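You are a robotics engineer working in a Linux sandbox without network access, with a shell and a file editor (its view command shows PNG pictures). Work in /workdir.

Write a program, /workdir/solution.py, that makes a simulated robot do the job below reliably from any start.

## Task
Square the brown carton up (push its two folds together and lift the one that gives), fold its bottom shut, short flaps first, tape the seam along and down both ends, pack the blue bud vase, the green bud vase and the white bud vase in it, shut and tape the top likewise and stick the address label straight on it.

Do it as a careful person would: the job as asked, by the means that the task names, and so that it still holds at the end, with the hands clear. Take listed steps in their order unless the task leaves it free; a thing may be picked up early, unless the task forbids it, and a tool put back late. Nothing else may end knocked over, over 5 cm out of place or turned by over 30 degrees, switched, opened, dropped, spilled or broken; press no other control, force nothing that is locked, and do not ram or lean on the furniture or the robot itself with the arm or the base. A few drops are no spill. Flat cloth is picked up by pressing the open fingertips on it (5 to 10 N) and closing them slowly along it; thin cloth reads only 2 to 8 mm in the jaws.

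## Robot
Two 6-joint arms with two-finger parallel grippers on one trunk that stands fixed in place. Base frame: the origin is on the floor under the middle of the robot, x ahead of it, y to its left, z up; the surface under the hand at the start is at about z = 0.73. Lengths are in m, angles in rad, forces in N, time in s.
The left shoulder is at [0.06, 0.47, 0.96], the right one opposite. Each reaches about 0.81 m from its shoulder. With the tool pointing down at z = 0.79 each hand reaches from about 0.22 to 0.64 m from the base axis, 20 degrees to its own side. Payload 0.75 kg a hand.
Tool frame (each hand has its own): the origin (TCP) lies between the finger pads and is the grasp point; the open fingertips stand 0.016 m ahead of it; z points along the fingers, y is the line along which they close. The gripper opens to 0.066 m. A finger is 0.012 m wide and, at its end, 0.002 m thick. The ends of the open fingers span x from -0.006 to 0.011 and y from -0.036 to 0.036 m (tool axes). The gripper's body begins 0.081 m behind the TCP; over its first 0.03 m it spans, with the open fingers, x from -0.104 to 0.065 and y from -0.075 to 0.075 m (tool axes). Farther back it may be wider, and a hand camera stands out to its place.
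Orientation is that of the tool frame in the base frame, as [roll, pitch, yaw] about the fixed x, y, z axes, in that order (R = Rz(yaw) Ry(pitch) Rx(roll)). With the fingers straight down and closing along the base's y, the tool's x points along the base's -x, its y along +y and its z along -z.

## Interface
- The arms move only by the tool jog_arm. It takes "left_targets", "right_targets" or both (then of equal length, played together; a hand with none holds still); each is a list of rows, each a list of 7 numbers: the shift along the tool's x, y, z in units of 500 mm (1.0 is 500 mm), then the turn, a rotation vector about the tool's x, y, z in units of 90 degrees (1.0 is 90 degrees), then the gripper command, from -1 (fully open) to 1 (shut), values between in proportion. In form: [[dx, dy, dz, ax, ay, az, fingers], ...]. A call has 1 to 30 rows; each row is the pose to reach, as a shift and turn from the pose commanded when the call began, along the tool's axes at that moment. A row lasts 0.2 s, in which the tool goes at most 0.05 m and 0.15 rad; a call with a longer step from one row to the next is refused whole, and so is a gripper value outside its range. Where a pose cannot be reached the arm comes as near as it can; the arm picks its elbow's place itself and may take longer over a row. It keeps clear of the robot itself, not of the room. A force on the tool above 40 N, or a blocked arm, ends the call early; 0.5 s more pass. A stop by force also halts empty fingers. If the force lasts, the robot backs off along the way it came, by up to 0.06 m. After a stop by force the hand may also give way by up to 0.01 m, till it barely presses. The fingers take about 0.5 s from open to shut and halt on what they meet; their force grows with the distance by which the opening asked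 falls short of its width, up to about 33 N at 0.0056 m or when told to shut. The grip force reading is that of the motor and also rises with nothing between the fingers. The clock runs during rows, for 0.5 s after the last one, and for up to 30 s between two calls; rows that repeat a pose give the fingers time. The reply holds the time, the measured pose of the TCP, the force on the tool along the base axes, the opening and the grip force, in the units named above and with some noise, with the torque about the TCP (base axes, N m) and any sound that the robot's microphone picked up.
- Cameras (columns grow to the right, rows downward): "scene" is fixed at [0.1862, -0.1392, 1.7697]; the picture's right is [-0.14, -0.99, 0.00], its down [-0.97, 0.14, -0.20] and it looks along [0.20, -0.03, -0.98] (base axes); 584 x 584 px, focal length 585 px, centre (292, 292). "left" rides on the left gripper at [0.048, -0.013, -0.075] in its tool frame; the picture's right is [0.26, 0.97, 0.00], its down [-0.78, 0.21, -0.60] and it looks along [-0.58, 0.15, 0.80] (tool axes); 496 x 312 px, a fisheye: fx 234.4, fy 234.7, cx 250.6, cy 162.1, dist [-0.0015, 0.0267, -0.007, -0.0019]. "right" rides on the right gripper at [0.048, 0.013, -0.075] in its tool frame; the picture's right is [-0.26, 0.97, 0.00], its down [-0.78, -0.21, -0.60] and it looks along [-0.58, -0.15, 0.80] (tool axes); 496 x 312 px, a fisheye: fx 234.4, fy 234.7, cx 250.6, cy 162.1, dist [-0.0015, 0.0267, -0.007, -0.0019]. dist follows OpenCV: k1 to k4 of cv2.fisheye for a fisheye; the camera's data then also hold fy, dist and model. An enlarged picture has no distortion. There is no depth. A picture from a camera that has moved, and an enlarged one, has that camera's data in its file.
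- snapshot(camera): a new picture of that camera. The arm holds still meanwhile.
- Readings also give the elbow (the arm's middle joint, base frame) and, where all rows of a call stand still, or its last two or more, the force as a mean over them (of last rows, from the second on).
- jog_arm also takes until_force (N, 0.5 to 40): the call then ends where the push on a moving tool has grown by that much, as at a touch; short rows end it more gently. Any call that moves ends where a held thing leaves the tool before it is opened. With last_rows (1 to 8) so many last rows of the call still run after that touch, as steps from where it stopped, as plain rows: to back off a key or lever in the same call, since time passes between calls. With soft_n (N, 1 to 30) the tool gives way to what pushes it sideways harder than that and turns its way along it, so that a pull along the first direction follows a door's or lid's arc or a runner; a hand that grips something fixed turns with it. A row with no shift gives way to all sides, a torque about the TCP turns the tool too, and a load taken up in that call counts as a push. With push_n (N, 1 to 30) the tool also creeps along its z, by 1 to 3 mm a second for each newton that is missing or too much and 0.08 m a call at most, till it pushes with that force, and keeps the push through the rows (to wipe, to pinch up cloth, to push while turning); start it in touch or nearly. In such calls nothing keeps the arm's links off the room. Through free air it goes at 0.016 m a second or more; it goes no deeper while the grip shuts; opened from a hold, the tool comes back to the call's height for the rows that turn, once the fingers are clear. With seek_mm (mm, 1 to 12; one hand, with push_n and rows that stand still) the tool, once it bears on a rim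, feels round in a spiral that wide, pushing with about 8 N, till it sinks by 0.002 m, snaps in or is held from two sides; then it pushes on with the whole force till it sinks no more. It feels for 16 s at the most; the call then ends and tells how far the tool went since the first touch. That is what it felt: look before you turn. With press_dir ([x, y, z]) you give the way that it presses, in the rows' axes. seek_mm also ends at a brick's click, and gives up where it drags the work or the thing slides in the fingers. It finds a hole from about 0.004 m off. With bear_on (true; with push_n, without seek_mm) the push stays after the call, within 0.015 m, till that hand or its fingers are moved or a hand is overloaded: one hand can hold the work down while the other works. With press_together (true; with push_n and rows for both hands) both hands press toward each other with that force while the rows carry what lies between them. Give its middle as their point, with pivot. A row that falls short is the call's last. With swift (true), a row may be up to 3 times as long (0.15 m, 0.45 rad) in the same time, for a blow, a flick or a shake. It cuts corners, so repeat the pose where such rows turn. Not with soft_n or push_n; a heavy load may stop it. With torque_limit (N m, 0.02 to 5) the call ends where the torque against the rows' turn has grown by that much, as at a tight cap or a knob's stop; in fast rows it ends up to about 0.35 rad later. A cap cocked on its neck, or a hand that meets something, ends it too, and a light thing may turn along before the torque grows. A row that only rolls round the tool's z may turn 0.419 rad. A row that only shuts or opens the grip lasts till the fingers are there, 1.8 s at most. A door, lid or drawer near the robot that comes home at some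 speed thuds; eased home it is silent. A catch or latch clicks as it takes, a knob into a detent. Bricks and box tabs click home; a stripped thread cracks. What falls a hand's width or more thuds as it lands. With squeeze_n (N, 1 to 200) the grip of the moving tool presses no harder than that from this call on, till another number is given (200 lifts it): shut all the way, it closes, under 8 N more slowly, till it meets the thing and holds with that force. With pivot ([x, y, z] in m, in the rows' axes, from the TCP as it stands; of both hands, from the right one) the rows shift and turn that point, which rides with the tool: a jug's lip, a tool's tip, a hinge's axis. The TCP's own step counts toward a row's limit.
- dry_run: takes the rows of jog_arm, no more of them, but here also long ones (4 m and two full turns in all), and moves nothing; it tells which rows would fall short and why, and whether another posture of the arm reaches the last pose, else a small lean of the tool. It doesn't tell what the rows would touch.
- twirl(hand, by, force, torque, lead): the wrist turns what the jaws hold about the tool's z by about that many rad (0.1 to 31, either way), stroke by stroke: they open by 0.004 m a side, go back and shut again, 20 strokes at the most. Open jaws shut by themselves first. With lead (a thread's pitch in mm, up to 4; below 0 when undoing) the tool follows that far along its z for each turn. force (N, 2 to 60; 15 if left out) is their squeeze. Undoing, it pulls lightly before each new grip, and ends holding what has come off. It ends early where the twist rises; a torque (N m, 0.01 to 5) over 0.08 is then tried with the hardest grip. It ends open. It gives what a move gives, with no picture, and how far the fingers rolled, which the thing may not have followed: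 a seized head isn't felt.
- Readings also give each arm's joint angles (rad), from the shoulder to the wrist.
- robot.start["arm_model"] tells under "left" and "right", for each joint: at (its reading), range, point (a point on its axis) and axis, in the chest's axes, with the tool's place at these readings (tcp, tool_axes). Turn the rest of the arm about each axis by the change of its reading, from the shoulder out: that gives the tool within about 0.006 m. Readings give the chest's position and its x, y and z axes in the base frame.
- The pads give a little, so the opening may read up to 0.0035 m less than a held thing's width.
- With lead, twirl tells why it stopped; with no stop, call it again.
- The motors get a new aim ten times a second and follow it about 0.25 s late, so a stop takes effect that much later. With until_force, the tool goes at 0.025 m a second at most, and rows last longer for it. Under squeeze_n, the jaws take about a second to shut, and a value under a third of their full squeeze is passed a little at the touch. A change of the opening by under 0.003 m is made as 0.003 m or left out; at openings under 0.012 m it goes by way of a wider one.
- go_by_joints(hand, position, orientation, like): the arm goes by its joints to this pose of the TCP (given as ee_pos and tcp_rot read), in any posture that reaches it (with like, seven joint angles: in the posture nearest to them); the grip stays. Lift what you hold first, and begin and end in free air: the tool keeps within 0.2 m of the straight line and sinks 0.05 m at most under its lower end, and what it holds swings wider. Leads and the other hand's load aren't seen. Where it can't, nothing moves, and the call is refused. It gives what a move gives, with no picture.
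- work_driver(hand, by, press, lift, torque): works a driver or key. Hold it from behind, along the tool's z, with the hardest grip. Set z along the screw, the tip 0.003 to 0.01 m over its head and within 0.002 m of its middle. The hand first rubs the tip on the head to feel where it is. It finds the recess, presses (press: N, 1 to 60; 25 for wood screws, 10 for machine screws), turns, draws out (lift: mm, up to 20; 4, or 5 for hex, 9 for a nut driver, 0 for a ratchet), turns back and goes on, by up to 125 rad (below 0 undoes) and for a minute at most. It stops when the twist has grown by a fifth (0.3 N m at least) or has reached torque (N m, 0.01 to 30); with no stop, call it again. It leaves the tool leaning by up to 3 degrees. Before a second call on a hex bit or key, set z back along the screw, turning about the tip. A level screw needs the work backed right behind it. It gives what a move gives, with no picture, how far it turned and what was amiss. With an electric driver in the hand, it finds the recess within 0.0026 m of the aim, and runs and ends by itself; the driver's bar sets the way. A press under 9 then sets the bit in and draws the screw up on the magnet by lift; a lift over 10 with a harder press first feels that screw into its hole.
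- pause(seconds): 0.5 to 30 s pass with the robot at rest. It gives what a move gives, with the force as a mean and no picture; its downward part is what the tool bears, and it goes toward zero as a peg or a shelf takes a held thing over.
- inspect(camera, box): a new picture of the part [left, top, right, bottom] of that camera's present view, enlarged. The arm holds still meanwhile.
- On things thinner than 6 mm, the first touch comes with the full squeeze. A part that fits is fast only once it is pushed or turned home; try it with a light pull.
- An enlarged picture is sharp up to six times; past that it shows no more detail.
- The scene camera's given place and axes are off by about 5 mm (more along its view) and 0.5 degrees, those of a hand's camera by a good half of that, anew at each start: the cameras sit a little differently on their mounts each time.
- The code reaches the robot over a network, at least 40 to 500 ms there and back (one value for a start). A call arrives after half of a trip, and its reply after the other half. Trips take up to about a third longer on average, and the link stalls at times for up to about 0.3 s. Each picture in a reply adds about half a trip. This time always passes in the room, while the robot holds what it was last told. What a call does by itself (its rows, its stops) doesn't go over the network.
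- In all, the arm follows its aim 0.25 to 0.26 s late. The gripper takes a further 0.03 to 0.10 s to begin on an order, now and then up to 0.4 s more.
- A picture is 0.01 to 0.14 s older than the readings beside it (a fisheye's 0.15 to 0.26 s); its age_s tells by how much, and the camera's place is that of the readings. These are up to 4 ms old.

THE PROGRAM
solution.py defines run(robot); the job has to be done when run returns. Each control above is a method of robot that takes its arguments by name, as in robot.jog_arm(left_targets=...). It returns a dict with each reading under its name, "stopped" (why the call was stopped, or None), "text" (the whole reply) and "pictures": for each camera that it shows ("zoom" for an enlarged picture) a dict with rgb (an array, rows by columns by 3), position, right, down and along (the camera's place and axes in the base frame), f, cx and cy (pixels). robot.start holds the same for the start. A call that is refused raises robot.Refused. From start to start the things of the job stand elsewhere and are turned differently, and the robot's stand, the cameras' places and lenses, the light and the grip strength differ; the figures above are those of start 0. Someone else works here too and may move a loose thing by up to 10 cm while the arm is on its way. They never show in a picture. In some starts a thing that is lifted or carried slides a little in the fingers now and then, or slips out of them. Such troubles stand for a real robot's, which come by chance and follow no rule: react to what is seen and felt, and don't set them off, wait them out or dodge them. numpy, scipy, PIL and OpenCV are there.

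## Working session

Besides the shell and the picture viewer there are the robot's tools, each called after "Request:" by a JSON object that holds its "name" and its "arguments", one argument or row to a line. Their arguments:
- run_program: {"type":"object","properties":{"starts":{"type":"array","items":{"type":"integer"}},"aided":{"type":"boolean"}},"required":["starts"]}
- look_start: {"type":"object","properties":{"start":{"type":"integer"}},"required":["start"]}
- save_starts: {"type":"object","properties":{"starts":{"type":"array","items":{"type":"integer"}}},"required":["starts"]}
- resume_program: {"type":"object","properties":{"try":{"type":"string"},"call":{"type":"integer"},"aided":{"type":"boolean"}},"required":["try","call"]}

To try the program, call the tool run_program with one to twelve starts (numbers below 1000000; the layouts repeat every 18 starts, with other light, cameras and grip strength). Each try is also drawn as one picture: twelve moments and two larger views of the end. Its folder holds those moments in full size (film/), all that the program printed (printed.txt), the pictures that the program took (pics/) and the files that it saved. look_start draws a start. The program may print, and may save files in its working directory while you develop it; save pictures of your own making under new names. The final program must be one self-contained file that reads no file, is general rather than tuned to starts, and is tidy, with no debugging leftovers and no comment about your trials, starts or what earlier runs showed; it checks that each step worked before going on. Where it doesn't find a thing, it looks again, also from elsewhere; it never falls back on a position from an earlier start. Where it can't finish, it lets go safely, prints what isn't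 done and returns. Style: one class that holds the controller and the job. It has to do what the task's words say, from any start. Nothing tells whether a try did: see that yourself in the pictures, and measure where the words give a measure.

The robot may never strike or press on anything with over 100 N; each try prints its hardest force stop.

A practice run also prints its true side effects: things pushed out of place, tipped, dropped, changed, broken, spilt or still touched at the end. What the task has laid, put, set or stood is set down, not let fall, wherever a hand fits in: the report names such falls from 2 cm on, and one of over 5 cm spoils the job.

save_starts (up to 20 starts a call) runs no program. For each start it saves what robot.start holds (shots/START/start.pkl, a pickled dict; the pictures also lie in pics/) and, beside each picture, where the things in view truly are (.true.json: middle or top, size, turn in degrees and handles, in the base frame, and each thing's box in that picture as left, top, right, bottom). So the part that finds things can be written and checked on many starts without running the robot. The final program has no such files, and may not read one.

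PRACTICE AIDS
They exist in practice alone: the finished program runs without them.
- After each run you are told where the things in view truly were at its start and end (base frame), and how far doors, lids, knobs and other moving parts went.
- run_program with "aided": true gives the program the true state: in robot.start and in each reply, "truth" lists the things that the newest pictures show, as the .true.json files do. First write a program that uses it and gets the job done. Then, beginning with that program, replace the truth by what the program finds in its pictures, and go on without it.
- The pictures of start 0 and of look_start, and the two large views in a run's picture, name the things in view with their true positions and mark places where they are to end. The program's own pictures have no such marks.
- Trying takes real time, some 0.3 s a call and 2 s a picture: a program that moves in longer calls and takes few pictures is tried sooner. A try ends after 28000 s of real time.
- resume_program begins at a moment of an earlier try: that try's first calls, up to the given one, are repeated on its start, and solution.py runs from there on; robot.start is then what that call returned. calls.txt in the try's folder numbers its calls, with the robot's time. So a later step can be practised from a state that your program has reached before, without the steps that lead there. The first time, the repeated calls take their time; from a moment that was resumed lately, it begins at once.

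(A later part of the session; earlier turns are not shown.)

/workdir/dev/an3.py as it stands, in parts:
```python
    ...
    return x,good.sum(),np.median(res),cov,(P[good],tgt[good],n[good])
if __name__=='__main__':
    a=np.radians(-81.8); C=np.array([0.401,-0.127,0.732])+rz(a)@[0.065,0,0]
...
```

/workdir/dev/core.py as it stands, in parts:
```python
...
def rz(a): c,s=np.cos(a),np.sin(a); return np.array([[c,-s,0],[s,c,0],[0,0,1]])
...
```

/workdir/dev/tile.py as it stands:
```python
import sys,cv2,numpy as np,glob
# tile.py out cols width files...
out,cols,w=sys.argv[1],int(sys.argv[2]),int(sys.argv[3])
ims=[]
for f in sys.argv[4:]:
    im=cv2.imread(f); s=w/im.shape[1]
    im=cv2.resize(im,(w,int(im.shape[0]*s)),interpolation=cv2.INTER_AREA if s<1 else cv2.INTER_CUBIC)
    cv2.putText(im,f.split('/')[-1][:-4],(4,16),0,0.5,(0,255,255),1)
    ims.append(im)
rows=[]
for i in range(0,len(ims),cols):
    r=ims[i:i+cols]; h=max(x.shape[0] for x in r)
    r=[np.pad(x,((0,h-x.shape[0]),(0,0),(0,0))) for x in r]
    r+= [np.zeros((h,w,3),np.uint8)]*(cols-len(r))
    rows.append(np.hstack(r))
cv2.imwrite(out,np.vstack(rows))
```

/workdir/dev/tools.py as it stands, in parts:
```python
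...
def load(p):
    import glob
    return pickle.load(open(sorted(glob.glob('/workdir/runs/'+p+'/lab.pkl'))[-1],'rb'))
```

Request:
{"name": "resume_program", "arguments": {
  "try": "010_start8",
  "call": 4,
  "aided": true
}}

```text
start 8: the program ran to its end; ended at 18 s after 13 calls; force stops 0; side effects: parcel is still touched; picture: runs/012_start8/film.png
truly, at the start (base frame, m): brown carton middle [0.401, -0.127, 0.732], turned -82.0 degrees; bud vase middle [0.348, 0.215, 0.777], turned 75.0 degrees; brown carton inside top [0.359, -0.133, 0.798], turned -82.0 degrees; bud vase middle [0.331, 0.12, 0.777], turned 75.0 degrees; bud vase middle [0.42, 0.15, 0.777], turned 75.0 degrees; address label middle [0.538, 0.106, 0.805], turned -89.0 degrees; brown carton left wall middle [0.396, -0.092, 0.738], turned to 2.0 degrees (shut 90.0, open 0.0); brown carton front bottom flap middle [0.321, -0.138, 0.732], turned to 0.0 degrees (shut 90.0, open 0.0); brown carton left bottom flap middle [0.319, -0.103, 0.738], turned to 0.0 degrees (shut 90.0, open 0.0); brown carton back wall middle [0.42, -0.255, 0.74], turned to 178.0 degrees (shut 90.0, open 0.0); brown carton back bottom flap middle [0.339, -0.267, 0.74], turned to 0.0 degrees (shut 90.0, open 0.0); brown carton left top flap middle [0.473, -0.081, 0.738], turned to 0.0 degrees (shut 90.0, open 0.0); brown carton front top flap middle [0.482, -0.115, 0.732], turned to 0.0 degrees (shut 90.0, open 0.0); vase board middle [0.377, 0.157, 0.736], turned -105.0 degrees; brown carton back top flap middle [0.5, -0.244, 0.74], turned to 0.0 degrees (shut 90.0, open 0.0); label feeder middle [0.57, 0.106, 0.767], turned -89.0 degrees
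truly, at the end (base frame, m): brown carton middle [0.402, -0.126, 0.732], turned -82.0 degrees; bud vase middle [0.348, 0.215, 0.777], turned 75.0 degrees; brown carton inside top [0.36, -0.132, 0.798], turned -82.0 degrees; bud vase middle [0.331, 0.12, 0.777], turned 75.0 degrees; bud vase middle [0.42, 0.15, 0.777], turned 75.0 degrees; address label middle [0.538, 0.106, 0.805], turned -89.0 degrees; brown carton left wall middle [0.397, -0.091, 0.738], turned to 2.0 degrees (shut 90.0, open 0.0); brown carton left top flap middle [0.473, -0.08, 0.738], turned to 0.0 degrees (shut 90.0, open 0.0); brown carton left bottom flap middle [0.32, -0.102, 0.738], turned to 0.0 degrees (shut 90.0, open 0.0); brown carton back wall middle [0.42, -0.254, 0.74], turned to 178.0 degrees (shut 90.0, open 0.0); brown carton front top flap middle [0.482, -0.114, 0.732], turned to 0.0 degrees (shut 90.0, open 0.0); brown carton right bottom flap middle [0.349, -0.3, 0.734], turned to -0.0 degrees (shut 90.0, open 0.0); brown carton front bottom flap middle [0.321, -0.137, 0.732], turned to 0.0 degrees (shut 90.0, open 0.0); brown carton back top flap middle [0.501, -0.243, 0.74], turned to 0.0 degrees (shut 90.0, open 0.0); brown carton back bottom flap middle [0.34, -0.266, 0.74], turned to 0.0 degrees (shut 90.0, open 0.0); red tape gun middle [0.424, -0.506, 0.759], turned 9.0 degrees
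truly, parts that move: brown carton left wall turns from 90 (shut) to 0 (open) degrees: 2 at the start, 2 to 7.8 on the way, 2 at the end; brown carton front bottom flap turns from 90 (shut) to 0 (open) degrees: 0 at the start, 0 to 0 on the way, 0 at the end; brown carton left bottom flap turns from 90 (shut) to 0 (open) degrees: 0 at the start, 0 to 0 on the way, 0 at the end; brown carton back wall turns from 90 (shut) to 0 (open) degrees: 178 at the start, 172.2 to 178 on the way, 178 at the end; brown carton back bottom flap turns from 90 (shut) to 0 (open) degrees: 0 at the start, 0 to 0 on the way, 0 at the end; brown carton left top flap turns from 90 (shut) to 0 (open) degrees: 0 at the start, 0 to 0 on the way, 0 at the end; brown carton front top flap turns from 90 (shut) to 0 (open) degrees: 0 at the start, 0 to 0 on the way, 0 at the end; brown carton back top flap turns from 90 (shut) to 0 (open) degrees: 0 at the start, 0 to 0 on the way, 0 at the end
touch [-102.7    1.4    1.3] [228.4  -1.4   8.1] [-14.  22.   4.] [-11.  -7.   5.]
lift [-102.3    2.     1.8] [227.9  -0.3  20. ] [-13.  20.   4.] [ 4. -3. -8.]
0.215 [-103.2    2.3    1.7] [226.3  -2.8  21.3] [-12.  21.   7.] [16. -7. -7.]
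[12.1] : brown carton [0.401, -0.124, 0.736] yaw -82.0 tilt 2; bbf=0 btf=0 bw=178 fbf=0 ftf=0 lbf=0 ltf=0 lw=2 red tape gun [0.424, -0.506, 0.759] yaw 9.0 tilt 0;
0.208 [-105.4    2.8    0.4] [224.   -3.6  21. ] [-9. 19.  8.] [ 16. -10.  -7.]
[13.2] : brown carton [0.401, -0.122, 0.732] yaw -82.0 tilt 0; bbf=0 btf=0 bw=172 fbf=0 ftf=0 lbf=0 ltf=0 lw=7.6 red tape gun [0.424, -0.506, 0.759] yaw 9.0 tilt 0;
up [-104.8    3.1    1. ] [223.5  -0.   35.5] [-8. 16.  7.] [ -2.  -7. -10.]
[14.9] : brown carton [0.402, -0.122, 0.736] yaw -82.0 tilt 3; bbf=0 btf=0 bw=172 fbf=0 ftf=0 lbf=0 ltf=0 lw=7.8 red tape gun [0.424, -0.506, 0.759] yaw 9.0 tilt 0;
free [-101.9    0.7    1.5] [246.1  -1.5  36.8] [-9. 13.  4.] [12.  3. -8.]
[17.2] : brown carton [0.402, -0.126, 0.732] yaw -82.0 tilt 0; bbf=0 btf=0 bw=178 fbf=0 ftf=0 lbf=0 ltf=0 lw=2 rbf=-0 red tape gun [0.424, -0.506, 0.759] yaw 9.0 tilt 0;
MARK ajar 18.4
```

```bash
cd /workdir && ls dev runs && cat dev/core.py
```

```text
dev:
an1.py
an2.py
an3.pkl
an3.py
an4.py
an5.py
core.py
e1.py
e2.py
e3.py
e4.py
e5.py
e6.py
last.sh
mk.sh
mont.py
tile.py
tools.py

runs:
002_start1
003_start9
004_start12
005_start12
006_start26
006_start8
007_start8
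008_start8
009_start8
010_start8
011_start8
012_start8
import numpy as np, cv2, pickle, os
from scipy.spatial.transform import Rotation as Rot
np.set_printoptions(precision=4, suppress=True, linewidth=200)
SIDES=('left','right')
SIGN={'left':-1.0,'right':1.0}
SHOULDER={'left':np.array([0.06,0.47,0.96]),'right':np.array([0.06,-0.47,0.96])}
UPPER,BEND,FORE,HAND=0.30594,0.1962,0.3,0.1997
QMIN=np.array([-3.054,-1.815,0.035,-3.054,-1.8326,-3.054]); QMAX=np.array([3.054,1.2217,3.1067,3.054,2.199,3.054])
def rx(a): c,s=np.cos(a),np.sin(a); return np.array([[1,0,0],[0,c,-s],[0,s,c]])
def ry(a): c,s=np.cos(a),np.sin(a); return np.array([[c,0,s],[0,1,0],[-s,0,c]])
def rz(a): c,s=np.cos(a),np.sin(a); return np.array([[c,-s,0],[s,c,0],[0,0,1]])
def pose(p,R=None):
    T=np.eye(4); T[:3,3]=p
    if R is not None: T[:3,:3]=R
    return T
def inv(T):
    return pose(-T[:3,:3].T@T[:3,3],T[:3,:3].T)
def unit(v): v=np.asarray(v,float); return v/np.linalg.norm(v)
def wrap(a): return (a+np.pi)%(2*np.pi)-np.pi
def rotvec(R): return Rot.from_matrix(R).as_rotvec()
def rot(v): return Rot.from_rotvec(v).as_matrix()
def frame(z,x=None,y=None):
    z=unit(z)
    if x is not None:
        x=unit(x-np.dot(x,z)*z); y=np.cross(z,x)
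    else:
        y=unit(y-np.dot(y,z)*z); x=np.cross(y,z)
    return np.column_stack([x,y,z])
DOWN=np.diag([-1.0,1,-1])
def down(yaw=0.0): return rz(yaw)@DOWN
def chain(side,q):
    s=SIGN[side]; R1=rz(s*q[0]); P0=SHOULDER[side]
    E=P0+R1@ry(q[1]+BEND)@[0,0,UPPER]
    R3=R1@ry(q[1]+q[2]); W=E+R3[:,2]*FORE
    R4=R3@rz(s*q[3]); R=R4@ry(q[4])@rz(s*q[5])
    axes=[s*R1[:,2],R1[:,1],R1[:,1],s*R3[:,2],R4[:,1],s*R[:,2]]
    return pose(W+R[:,2]*HAND,R),[P0,P0,E,W,W,W],axes
def fk(side,q): return chain(side,q)[0]
def jac(side,q):
    T,P,A=chain(side,q)
    return np.array([np.r_[np.cross(a,T[:3,3]-p),a] for p,a in zip(P,A)]).T
def ik_all(side,T):
    s=SIGN[side]; W=T[:3,3]-HAND*T[:3,2]-SHOULDER[side]
    h=np.arctan2(W[1],W[0]); r=np.hypot(W[0],W[1]); d=np.hypot(r,W[2])
    c=(d*d-UPPER**2-FORE**2)/(2*UPPER*FORE)
    if abs(c)>1: return []
    e=np.arccos(c)
    q2=np.arctan2(r,W[2])-np.arctan2(FORE*np.sin(e),UPPER+FORE*np.cos(e))-BEND; q3=e+BEND
    M=(rz(h)@ry(q2+q3)).T@T[:3,:3]
    b=np.arccos(np.clip(M[2,2],-1,1)); a=np.arctan2(M[1,2],M[0,2]); g=np.arctan2(M[2,1],-M[2,0])
    return [np.array([s*h,q2,q3,s*a,b,s*g]),np.array([s*h,q2,q3,s*wrap(a+np.pi),-b,s*wrap(g+np.pi)])]
def ik(side,T,near):
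    c=ik_all(side,T)
    if not c: return None
    for q in c:
        for j in (3,5): q[j]=near[j]+wrap(q[j]-near[j])
    return min(c,key=lambda q:np.abs(q-near).sum())
def blend(A,B,t):
    return pose(A[:3,3]+(B[:3,3]-A[:3,3])*t,A[:3,:3]@rot(rotvec(A[:3,:3].T@B[:3,:3])*t))
def gap(A,B): return np.linalg.norm(A[:3,3]-B[:3,3]),np.linalg.norm(rotvec(A[:3,:3].T@B[:3,:3]))
def shifted(T,d): return pose(T[:3,3]+d,T[:3,:3])

class Lab:
    def __init__(self,robot):
        self.robot=robot; self.log=[]; self.truth={}; self.pics=[]
        self.T={}; self.q={}; self.F={}; self.open={}
        r=robot.start
        if 'left_ee_pos' not in r: r=robot.pause(seconds=0.5)
        self.read(r)
        self.cmd={s:self.T[s].copy() for s in SIDES}
        self.grip={s:-1.0 for s in SIDES}
    def read(self,r):
        self.last=r; self.time=r.get('time',getattr(self,'time',0))
        for s in SIDES:
            if s+'_ee_pos' in r:
                self.T[s]=pose(r[s+'_ee_pos'],Rot.from_euler('xyz',r[s+'_tcp_rot']).as_matrix())
                self.q[s]=np.delete(np.array(r[s+'_joint angles']),2)
                self.F[s]=np.r_[r.get(s+'_mean force',r[s+'_force']),r[s+'_wrist_torque']]
                self.open[s]=r[s+'_opening']
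        if r.get('truth'):
            self.things=r['truth']
            for t in r['truth']: self.truth[t['name']]=t
        return r
    def note(self,kind):
        self.log.append(dict(kind=kind,cmd={s:self.cmd[s].copy() for s in SIDES},r={k:v for k,v in self.last.items() if k!='pictures'}))
    def play(self,paths,grips=None,**opt):
        n=max(len(p) for p in paths.values()); grips=grips or {}
        for i in range(0,n,30):
            args={}; end={}
            for s,p in paths.items():
                p=list(p)+[p[-1]]*(n-len(p)); g=grips.get(s,self.grip[s]); Ci=inv(self.cmd[s]); rows=[]
                for T in p[i:i+30]:
                    D=Ci@T; rows.append([float(v) for v in np.r_[D[:3,3]/0.5,rotvec(D[:3,:3])/(np.pi/2),g]]); end[s]=T
                args[s+'_targets']=rows; self.grip[s]=g
            r=self.read(self.robot.jog_arm(**args,**opt))
            for s in end: self.cmd[s]=end[s].copy()
            self.note('jog')
            if r['stopped']:
                self.stopped(r,list(end)); return r
        return r
    def stopped(self,r,sides):
        for s in sides: self.cmd[s]=self.T[s].copy()
    def line(self,A,B,step=0.03,turn=0.13):
        d,a=gap(A,B); n=max(1,int(np.ceil(max(d/step,a/turn))))
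        return [blend(A,B,(i+1)/n) for i in range(n)]
    def move(self,step=0.03,turn=0.13,grips=None,opt={},**goals):
        paths={}
        for s,G in goals.items():
            G=G if isinstance(G,list) else [G]; p=[]; A=self.cmd[s]
            for B in G: p+=self.line(A,B,step,turn); A=B
            paths[s]=p
        return self.play(paths,grips,**opt)
    def fingers(self,s,g,**opt): return self.play({s:[self.cmd[s]]*2},{s:g},**opt)
    def snap(self,cam,tag=''):
        r=self.read(self.robot.snapshot(camera=cam)); p=r['pictures'][cam]
        self.pics.append(dict(p,tag=tag,cam=cam,T=dict(self.T),q=dict(self.q),truth=r.get('truth'))); return p
    def zoom(self,cam,box,tag=''):
        r=self.read(self.robot.inspect(camera=cam,box=[int(b) for b in box])); p=r['pictures']['zoom']
        self.pics.append(dict(p,tag=tag,cam=cam+'z',T=dict(self.T),q=dict(self.q),truth=r.get('truth'))); return p
    def zoom_at(self,P,half=0.15,tag=''):
        c=self.scene; u=project(c,P)[0]; h=half*c['f']/np.dot(np.array(P)-c['position'],c['along'])
        u=np.clip(u,h,584-h)
        return self.zoom('scene',[u[0]-h,u[1]-h,u[0]+h,u[1]+h],tag)
    def save(self):
        pickle.dump(dict(log=self.log,pics=self.pics),open('lab.pkl','wb'))
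def project(c,P):
    d=np.atleast_2d(P)-c['position']; x,y,z=d@c['right'],d@c['down'],d@c['along']
    if c.get('model')=='fisheye':
        r=np.hypot(x,y)+1e-12; t=np.arctan2(r,z); k=c['dist']; td=t*(1+k[0]*t**2+k[1]*t**4+k[2]*t**6+k[3]*t**8)
        return np.column_stack([c['cx']+c['f']*td*x/r,c['cy']+c['fy']*td*y/r])
    return np.column_stack([c['cx']+c['f']*x/z,c['cy']+c['f']*y/z])
def rays(c,uv):
    uv=np.atleast_2d(np.asarray(uv,float)); x=(uv[:,0]-c['cx'])/c['f']; y=(uv[:,1]-c['cy'])/c.get('fy',c['f']); z=np.ones_like(x)
    if c.get('model')=='fisheye':
        td=np.hypot(x,y)+1e-12; t=td.copy(); k=c['dist']
        for _ in range(8): t=td/(1+k[0]*t**2+k[1]*t**4+k[2]*t**6+k[3]*t**8)
        x,y,z=np.sin(t)*x/td,np.sin(t)*y/td,np.cos(t)
    d=np.outer(x,c['right'])+np.outer(y,c['down'])+np.outer(z,c['along'])
    return d/np.linalg.norm(d,axis=1,keepdims=True)
def on_plane(c,uv,z):
    d=rays(c,uv); return c['position']+d*((z-c['position'][2])/d[:,2])[:,None]
BODY=np.array([[x,y,z] for x in(-0.104,0.065) for y in(-0.04,0.04) for z in(-0.07,-0.13)]+[[x,y,-0.085] for x in(-0.04,0.04) for y in(-0.075,0.075)]+[[0,y,0.016] for y in(-0.036,0.036)])
def lowest(T): return (BODY@T[:3,:3].T+T[:3,3])[:,2].min()
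def ok(s,T,near,m=0.1):
    q=ik(s,T,near)
    return None if q is None or (q<QMIN+m).any() or (q>QMAX-m).any() else q
def jointpath(s,q0,q1,step=0.03,turn=0.12):
    n=1
    while True:
        P=[fk(s,q0+(q1-q0)*i/n) for i in range(n+1)]
        g=np.array([gap(a,b) for a,b in zip(P,P[1:])])
        if g[:,0].max()<=step and g[:,1].max()<=turn: return P[1:]
        n+=1
FRICTION=np.array([0.0025,0.018,0.008,0.0035,0.004,0.0035])
def sag(s,q):
    T,P,A=chain(s,q); g=np.array([0,0,-1.0])
    tq=lambda j,c: np.dot(A[j],np.cross(c,g))
    u,f,h=P[2]-P[1],P[4]-P[2],T[:3,2]*HAND
    return np.array([0,tq(1,-0.068*u-0.034*f-0.035*h),tq(2,-0.02*f-0.008*h),tq(3,-0.055*h),tq(4,-0.04*h),0])
def tool(heading,pitch,roll=0.0):
    """tool pointing toward heading, pitched below the horizontal; roll 0 = camera underneath"""
    return rz(heading)@ry(np.pi/2+pitch)@rz(roll)
D2R=np.pi/180
class Lab2(Lab):
    def __init__(self,robot,off=None,state=None):
        super().__init__(robot)
        self.off=off or {s:np.zeros(6) for s in SIDES}
        self.aim={s:self.q[s].copy() for s in SIDES}; self.dir={s:np.zeros(6) for s in SIDES}
        self.cmd={s:fk(s,self.q[s]+sag(s,self.q[s])) for s in SIDES}
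        self.scene=robot.start['pictures'].get('scene'); self.calls=0
        if state: self.__dict__.update(pickle.load(open(state,'rb')))
    def mark(self,name):
        self.read(self.robot.pause(seconds=0.5))
        pickle.dump({k:getattr(self,k) for k in('off','aim','dir','cmd','grip','scene','truth')+tuple(getattr(self,'keep',()))},open(name+'.pkl','wb')); print('MARK',name,self.last['time'])
    def at(self,s): return fk(s,self.q[s]+self.off[s])
    def goal(self,s): return fk(s,self.aim[s]+self.off[s])
    def joints(self,s,path):
        out=[]; q=self.aim[s]+self.off[s]
        for T in path:
            n=ik(s,T,q)
            if n is None or (n-self.off[s]<QMIN).any() or (n-self.off[s]>QMAX).any(): raise RuntimeError(f'{s} cannot reach {T[:3,3]} {n}')
            q=n; out.append(q-self.off[s])
        return out
    def drive(self,qs,grips=None,**opt):
        n=max(len(p) for p in qs.values()); P={}
        for s,p in qs.items():
            P[s]=[]
            for q in list(p)+[p[-1]]*(n-len(p)):
                self.dir[s]=np.clip(self.dir[s]+(q-self.aim[s])/0.003,-1,1); self.aim[s]=q
                P[s].append(fk(s,q+sag(s,q)+FRICTION*self.dir[s]))
        rows={s:[] for s in P}
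        for i in range(n):
            prev={s:P[s][i-1] if i else self.cmd[s] for s in P}
            g=np.array([gap(prev[s],P[s][i]) for s in P]).max(0); k=int(max(g[0]/0.048,g[1]/0.145))+1
            for s in P: rows[s]+=[blend(prev[s],P[s][i],(j+1)/k) for j in range(k)]
        r=self.play(rows,grips,**opt)
        extra=[l for l in r['text'].split('\n') if not l.startswith(('left_','right_','time','chest','left joints','right joints'))]
        if extra: print('   >>',extra)
        return r
    def stopped(self,r,sides):
        for s in sides:
            self.aim[s]=self.q[s].copy(); self.dir[s]*=0; self.cmd[s]=self.T[s].copy()
    def go(self,step=0.03,turn=0.11,grips=None,opt={},**goals):
        qs={}
        for s,G in goals.items():
            G=G if isinstance(G,list) else [G]; p=[]; A=self.goal(s)
            for B in G: p+=self.line(A,B,step,turn); A=B
            qs[s]=self.joints(s,p)
        return self.drive(qs,grips,**opt)
    def swing(self,grips=None,**goals):
        qs={}
        for s,T in goals.items():
            q=ik(s,T,np.array([0.5,0,1.5,0,1.2,0]))-self.off[s]; n=len(jointpath(s,self.aim[s],q,0.04,0.13)); qs[s]=[self.aim[s]+(q-self.aim[s])*(i+1)/n for i in range(n)]
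        return self.drive(qs,grips)
    def err(self,s,tag=''):
        print(f'  {tag} {s} at',np.round(self.at(s)[:3,3],4),'err mm',np.round((self.at(s)[:3,3]-self.goal(s)[:3,3])*1000,1),'F',np.round(self.F[s][:3]),'open',self.open[s])
    def show(self,tag='',cam='scene',at=None,half=0.2):
        self.zoom_at(at,half,tag) if at is not None else self.snap(cam,tag)
        o=[]
        for t in sorted(self.things,key=lambda t:t['name']):
            n=t['name']
            if 'now' in t: o.append(''.join(w[0] for w in n.split()[2:])+'=%.3g'%t['now'])
            elif n in('brown carton','red tape gun') or 'tape' in n: o.append(f"{n} {t.get('centre')} yaw {t.get('yaw')} tilt {t.get('tilt')};")
        print(f"[{self.time}] {tag}:",' '.join(o))
OFF8={'left':np.radians([0,0.7,-0.8,-0.9,1.3,-2.4]),'right':np.radians([-1.2,-0.6,0.2,2.2,1.7,-0.1])}
```

```bash
cd /workdir && cat dev/e6.py && cat dev/mk.sh dev/last.sh dev/tools.py && cat shots/8/pics/*scene*.true.json | head -150
```

```text
def run(robot):
    L=Lab2(robot,OFF8,'/workdir/runs/010_start8/down.pkl')
    try: go(L)
    finally: L.save()
def go(L):
    a=-81.8*D2R; O=np.array([0.401,-0.127,0.73]); R=rz(a)
    W=lambda u,v,w: O+R@[u,v,w]
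    def tip(P,Rt,y): return pose(P-Rt@[0.002,y,0.016],Rt)
    RL=tool(a,72*D2R,-np.pi/2); RR=tool(a+np.pi,72*D2R,np.pi/2)
    yl=0.033*np.sign(-RL[2,1]); yr=0.033*np.sign(-RR[2,1])
    l=lambda u,h,v=0: tip(W(u,v,h),RL,yl); r=lambda u,h,v=0: tip(W(u,v,h),RR,yr)
    zl=L.at('left')[2,3]-l(0,0)[2,3]; zr=L.at('right')[2,3]-r(0,0)[2,3]
    def H(s):
        T=L.at(s); P=R.T@(T[:3,3]+T[:3,:3]@[0.002,yl if s=='left' else yr,0.016]-O); P[2]-=zl if s=='left' else zr
        return np.round(P*1000,1)
    def rep(t): print(t,H('left'),H('right'),np.round(L.F['left'][:3]),np.round(L.F['right'][:3]))
    hl,hr=0.002,0.0105
    L.go(left=l(-0.108,zl+hl+0.005),right=r(0.238,zr+hr+0.005),step=0.01)
    L.go(left=l(-0.108,zl+hl),right=r(0.238,zr+hr),step=0.005)
    L.go(left=l(-0.101,zl+hl),right=r(0.224,zr+hr),step=0.005); rep('touch')
    L.go(right=r(0.222,zr+hr+0.012),step=0.005); rep('lift')
    for u in (0.215,0.208,0.201,0.194,0.188):
        L.go(right=r(u,zr+hr+0.014,-(0.222-u)*0.3),step=0.004); rep(u); L.show(cam='right')
        if L.truth['brown carton back wall']['now']<176: break
    L.go(right=r(0.215,zr+0.04),step=0.004); rep('up'); L.show(cam='right')
    L.go(right=r(0.245,zr+0.04),step=0.004); rep('free'); L.show(cam='right')
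    L.mark('ajar')
#!/bin/bash
# mk.sh exp.py : solution.py = core + experiment
cd /workdir; cat dev/core.py "$@" > solution.py; python3 -m py_compile solution.py
#!/bin/bash
# last.sh cols width [pattern] : tile the newest run's pictures into view/a.png
cd /workdir; d=${RUN:-$(ls -d runs/* | tail -1)}; echo $d
python3 dev/tile.py view/a.png $1 $2 $(ls $d/pics/*${3}*.png | grep -v /000_ | sed -n "${4:-1,\$}p")
import sys; sys.path.insert(0,'/workdir/dev')
from core import *
def ortho(c,C,yaw,z,hx,hy,res,grid=True):
    nx,ny=int(2*hx/res),int(2*hy/res)
    X,Y=np.meshgrid((np.arange(nx)-nx/2)*res,-(np.arange(ny)-ny/2)*res)
    P=np.stack([X,Y,0*X],-1).reshape(-1,3)@rz(yaw).T+[C[0],C[1],z]
    uv=project(c,P).reshape(ny,nx,2).astype(np.float32)
    a=cv2.remap(c['rgb'],uv[...,0],uv[...,1],cv2.INTER_CUBIC)[:,:,::-1].copy()
    if grid:
        for i in range(-40,41):
            for j in range(-40,41):
                cv2.circle(a,(int(nx/2+i*0.01/res),int(ny/2+j*0.01/res)),2 if i%5==0 and j%5==0 else 1,(255,0,0) if i==0 or j==0 else (0,160,0),-1)
    return a
def load(p):
    import glob
    return pickle.load(open(sorted(glob.glob('/workdir/runs/'+p+'/lab.pkl'))[-1],'rb'))
{"time_s": 0.0, "things": [{"name": "brown carton", "centre": [0.401, -0.127, 0.732], "size": [0.2, 0.096, 0.004], "yaw": -82.0, "tilt": 0, "foot_top_z": [0.73, 0.733]}, {"name": "bud vase", "centre": [0.348, 0.215, 0.777], "size": [0.053, 0.053, 0.07], "yaw": 75.0, "tilt": 0, "foot_top_z": [0.742, 0.812], "box": [126, 300, 161, 334]}, {"name": "brown carton inside", "top": [0.359, -0.133, 0.798], "size": [0.188, 0.118], "yaw": -82.0}, {"name": "bud vase", "centre": [0.331, 0.12, 0.777], "size": [0.053, 0.053, 0.07], "yaw": 75.0, "tilt": 0, "foot_top_z": [0.742, 0.812], "box": [182, 309, 216, 343]}, {"name":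 "bud vase", "centre": [0.42, 0.15, 0.777], "size": [0.053, 0.053, 0.07], "yaw": 75.0, "tilt": 0, "foot_top_z": [0.742, 0.812], "box": [165, 258, 199, 291]}, {"name": "address label", "centre": [0.538, 0.106, 0.805], "size": [0.06, 0.102, 0.0], "yaw": -89.0, "tilt": 0, "foot_top_z": [0.804, 0.806], "box": [186, 170, 222, 229]}, {"name": "brown carton left wall", "centre": [0.396, -0.092, 0.738], "moves": "turns", "axis": [-0.99, -0.14, 0.0], "pivot": [0.405, -0.156, 0.738], "now": 2.0, "shut_open": [90.0, 0.0], "box": [281, 257, 365, 319]}, {"name": "brown carton front bottom flap", "centre": [0.321, -0.138, 0.732], "handles": [[0.291, -0.11, 0.732]], "moves": "turns", "axis": [-0.14, 0.99, 0.0], "pivot": [0.353, -0.134, 0.732], "now": 0.0, "shut_open": [90.0, 0.0], "box": [295, 308, 410, 358]}, {"name": "brown carton left bottom flap", "centre": [0.319, -0.103, 0.738], "handles": [[0.298, -0.127, 0.739]], "moves": "turns", "axis": [0.14, -0.99, 0.03], "pivot": [0.352, -0.098, 0.738], "now": 0.0, "shut_open": [90.0, 0.0], "box": [292, 305, 371, 355]}, {"name": "brown carton back wall", "centre": [0.42, -0.255, 0.74], "moves": "turns", "axis": [-0.99, -0.14, 0.0], "pivot": [0.434, -0.354, 0.738], "now": 178.0, "shut_open": [90.0, 0.0], "box": [357, 252, 479, 308]}, {"name": "brown carton back bottom flap", "centre": [0.339, -0.267, 0.74], "handles": [[0.319, -0.302, 0.74]], "moves": "turns", "axis": [0.14, -0.99, 0.0], "pivot": [0.372, -0.262, 0.74], "now": 0.0, "shut_open": [90.0, 0.0], "box": [367, 288, 485, 344]}, {"name": "brown carton left top flap", "centre": [0.473, -0.081, 0.738], "handles": [[0.497, -0.077, 0.738]], "moves": "turns", "axis": [-0.14, 0.99, -0.03], "pivot": [0.44, -0.086, 0.738], "now": 0.0, "shut_open": [90.0, 0.0], "box": [278, 223, 346, 268]}, {"name":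 "brown carton front top flap", "centre": [0.482, -0.115, 0.732], "handles": [[0.506, -0.111, 0.732]], "moves": "turns", "axis": [0.14, -0.99, 0.0], "pivot": [0.449, -0.12, 0.732], "now": 0.0, "shut_open": [90.0, 0.0], "box": [277, 222, 334, 245]}, {"name": "vase board", "centre": [0.377, 0.157, 0.736], "size": [0.19, 0.17, 0.012], "yaw": -105.0, "tilt": 0, "foot_top_z": [0.73, 0.742], "box": [113, 246, 245, 362]}, {"name": "brown carton back top flap", "centre": [0.5, -0.244, 0.74], "handles": [[0.525, -0.24, 0.74]], "moves": "turns", "axis": [-0.14, 0.99, 0.0], "pivot": [0.467, -0.248, 0.74], "now": 0.0, "shut_open": [90.0, 0.0], "box": [350, 217, 384, 252]}, {"name": "label feeder", "centre": [0.57, 0.106, 0.767], "size": [0.12, 0.118, 0.075], "yaw": -89.0, "tilt": 0, "foot_top_z": [0.73, 0.805], "box": [169, 148, 243, 224]}]}
```

View /workdir/start0/pics/000_scene.png

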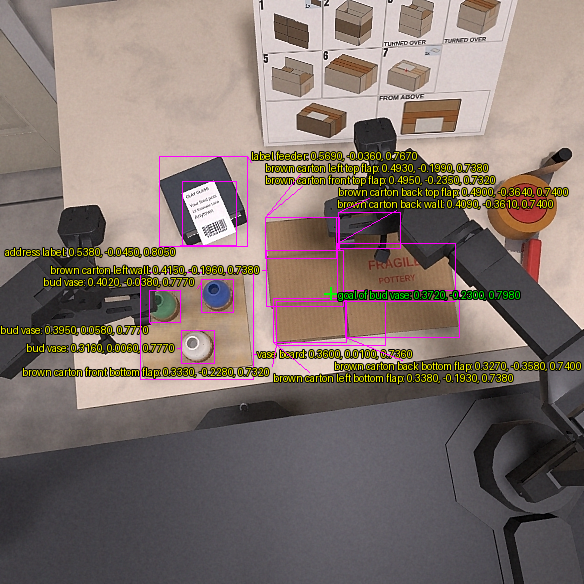

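```bash
cd /workdir && ls runs/012_start8 runs/012_start8/film && cat runs/012_start8/printed.txt && cat runs/012_start8/calls.txt | cut -c1-150 && cat dev/e5.py && python3 -c "
import json
d=json.load(open('start0/pics/000_scene.json'));print(d)"; ls start0 start0/pics view
```

```text
runs/012_start8:
ajar.pkl
calls.txt
film
film.png
lab.pkl
pics
printed.txt
solution.py

runs/012_start8/film:
00_0s.png
01_0s.png
02_6s.png
03_6s.png
04_6s.png
05_11s.png
06_11s.png
07_17s.png
08_17s.png
09_17s.png
10_18s.png
11_18s.png
touch [-102.7    1.4    1.3] [228.4  -1.4   8.1] [-14.  22.   4.] [-11.  -7.   5.]
lift [-102.3    2.     1.8] [227.9  -0.3  20. ] [-13.  20.   4.] [ 4. -3. -8.]
0.215 [-103.2    2.3    1.7] [226.3  -2.8  21.3] [-12.  21.   7.] [16. -7. -7.]
[12.1] : brown carton [0.401, -0.124, 0.736] yaw -82.0 tilt 2; bbf=0 btf=0 bw=178 fbf=0 ftf=0 lbf=0 ltf=0 lw=2 red tape gun [0.424, -0.506, 0.759] yaw 9.0 tilt 0;
0.208 [-105.4    2.8    0.4] [224.   -3.6  21. ] [-9. 19.  8.] [ 16. -10.  -7.]
[13.2] : brown carton [0.401, -0.122, 0.732] yaw -82.0 tilt 0; bbf=0 btf=0 bw=172 fbf=0 ftf=0 lbf=0 ltf=0 lw=7.6 red tape gun [0.424, -0.506, 0.759] yaw 9.0 tilt 0;
up [-104.8    3.1    1. ] [223.5  -0.   35.5] [-8. 16.  7.] [ -2.  -7. -10.]
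[14.9] : brown carton [0.402, -0.122, 0.736] yaw -82.0 tilt 3; bbf=0 btf=0 bw=172 fbf=0 ftf=0 lbf=0 ltf=0 lw=7.8 red tape gun [0.424, -0.506, 0.759] yaw 9.0 tilt 0;
free [-101.9    0.7    1.5] [246.1  -1.5  36.8] [-9. 13.  4.] [12.  3. -8.]
[17.2] : brown carton [0.402, -0.126, 0.732] yaw -82.0 tilt 0; bbf=0 btf=0 bw=178 fbf=0 ftf=0 lbf=0 ltf=0 lw=2 rbf=-0 red tape gun [0.424, -0.506, 0.759] yaw 9.0 tilt 0;
MARK ajar 18.4
1 2.2 s jog_arm
2 3.8 s jog_arm
3 5.5 s jog_arm
4 6.6 s pause
5 7.8 s jog_arm
6 8.8 s jog_arm
7 9.9 s jog_arm
8 11.1 s jog_arm
9 12.1 s jog_arm
10 12.2 s snapshot
11 13.2 s jog_arm
12 13.3 s snapshot
13 14.9 s jog_arm
14 15.0 s snapshot
15 17.2 s jog_arm
16 17.3 s snapshot
17 18.4 s pause
def run(robot):
    L=Lab2(robot,OFF8,'/workdir/runs/010_start8/down.pkl')
    try: go(L)
    finally: L.save()
def go(L):
    a=-81.8*D2R; O=np.array([0.401,-0.127,0.73]); R=rz(a)
    W=lambda u,v,w: O+R@[u,v,w]
    def tip(P,Rt,y): return pose(P-Rt@[0.002,y,0.016],Rt)
    RL=tool(a,72*D2R,-np.pi/2); RR=tool(a+np.pi,72*D2R,np.pi/2)
    yl=0.033*np.sign(-RL[2,1]); yr=0.033*np.sign(-RR[2,1])
    l=lambda u,h,v=0: tip(W(u,v,h),RL,yl); r=lambda u,h,v=0: tip(W(u,v,h),RR,yr)
    zl=L.at('left')[2,3]-l(0,0)[2,3]; zr=L.at('right')[2,3]-r(0,0)[2,3]
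    H=lambda: 'h %.1f %.1f'%((L.at('left')[2,3]-l(0,zl)[2,3])*1000,(L.at('right')[2,3]-r(0,zr)[2,3])*1000)
    for hl,hr in ((0.002,0.0105),(0.002,0.012),(0.002,0.0135),(0.0,0.0115),(0.0035,0.0115),(0.002,0.015)):
        L.go(left=l(-0.108,zl+hl+0.005),right=r(0.238,zr+hr+0.005),step=0.01)
        L.go(left=l(-0.108,zl+hl),right=r(0.238,zr+hr),step=0.005)
        L.go(left=l(-0.101,zl+hl),right=r(0.224,zr+hr),step=0.005); h=H()
        L.go(right=r(0.222,zr+hr+0.012),step=0.005)
        L.go(right=r(0.188,zr+hr+0.014,-0.012),step=0.004); print(h,H(),np.round(L.F['left'][:3]),np.round(L.F['right'][:3]))
        L.show(f'push{hl,hr}',cam='right')
        if L.truth['brown carton back wall']['now']<176: break
        L.go(right=r(0.222,zr+hr),step=0.01)
{'position': [0.1862, -0.1392, 1.7697], 'right': [-0.1397, -0.9902, 0.0], 'down': [-0.9699, 0.1369, -0.2014], 'along': [0.1994, -0.0281, -0.9795], 'f': 585.3, 'cx': 292.0, 'cy': 292.0, 'age_s': 0.122}
start0:
pics

start0/pics:
000_left.json
000_left.png
000_right.json
000_right.png
000_scene.json
000_scene.png

view:
a.png
b.png
m0.png
m1.png
m2.png
```

```bash
cd /workdir && cat > dev/lay.py <<'EOF'
import json,glob,sys,numpy as np,cv2
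sys.path.insert(0,'/workdir/dev')
from core import *
def things(s):
    out={}; vs=[]
    for f in glob.glob(f'/workdir/shots/{s}/pics/*.true.json'):
        for t in json.load(open(f))['things']:
            if t['name']=='bud vase':
                if not any(np.allclose(t['centre'],v['centre'],atol=0.003) for v in vs): vs.append(t)
            else: out[t['name']]=t
    out['vases']=vs
    return out
if __name__=='__main__':
    ims=[]
    for s in range(18):
        T=things(s); S=300
        im=np.full((190,345,3),255,np.uint8)
        px=lambda p:(int((0.4-p[1])*S),int((0.8-p[0])*S))
        def rect(c,yaw,x0,x1,y0,y1,col):
            R=rz(np.radians(yaw))[:2,:2]
            cv2.polylines(im,[np.array([px(np.array(c[:2])+R@p) for p in([x0,y0],[x1,y0],[x1,y1],[x0,y1])])],True,col,1,cv2.LINE_AA)
        for r in(0.6,0.73): cv2.circle(im,px((0.06,0.47)),int(r*S),(255,180,180),1,cv2.LINE_AA)
        cv2.circle(im,px((0.06,-0.47)),int(0.6*S),(180,180,255),1,cv2.LINE_AA)
        c=T['brown carton']; rect(c['centre'],c['yaw'],-0.1,0.23,-0.113,0.113,(0,90,160)); rect(c['centre'],c['yaw'],-0.1,0.1,-0.048,0.048,(0,90,160))
        for n in('vase board','label feeder','red tape gun'):
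            if n in T: t=T[n]; rect(t['centre'],t['yaw'],-t['size'][0]/2,t['size'][0]/2,-t['size'][1]/2,t['size'][1]/2,(0,0,0))
        for v in T['vases']: cv2.circle(im,px(v['centre']),8,(0,140,0),1,cv2.LINE_AA)
        cv2.putText(im,str(s),(5,20),0,0.6,(0,0,0),2); cv2.rectangle(im,(0,0),(344,189),(200,200,200),1)
        ims.append(im)
        A=np.array(c['centre'])+rz(np.radians(c['yaw']))@[-0.1,0,0]
        print(s,'carton',c['centre'][:2],c['yaw'],'A dist to Lsh %.3f'%np.hypot(A[0]-.06,A[1]-.47),'nearest vase to A %.3f'%min([np.hypot(*(A-v['centre'])[:2]) for v in T['vases']] or [9]),len(T['vases']),sorted(k for k in T if 'carton' not in k))
    cv2.imwrite('/workdir/view/a.png',np.vstack([np.hstack(ims[i:i+3]) for i in range(0,18,3)]))
EOF
python3 dev/lay.py
```

```text
0 carton [0.414, -0.231] -92.0 A dist to Lsh 0.699 nearest vase to A 0.094 3 ['address label', 'label feeder', 'vase board', 'vases']Traceback (most recent call last):
  File "/workdir/dev/lay.py", line 24, in <module>
    c=T['brown carton']; rect(c['centre'],c['yaw'],-0.1,0.23,-0.113,0.113,(0,90,160)); rect(c['centre'],c['yaw'],-0.1,0.1,-0.048,0.048,(0,90,160))
      ~^^^^^^^^^^^^^^^^
KeyError: 'brown carton'
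```

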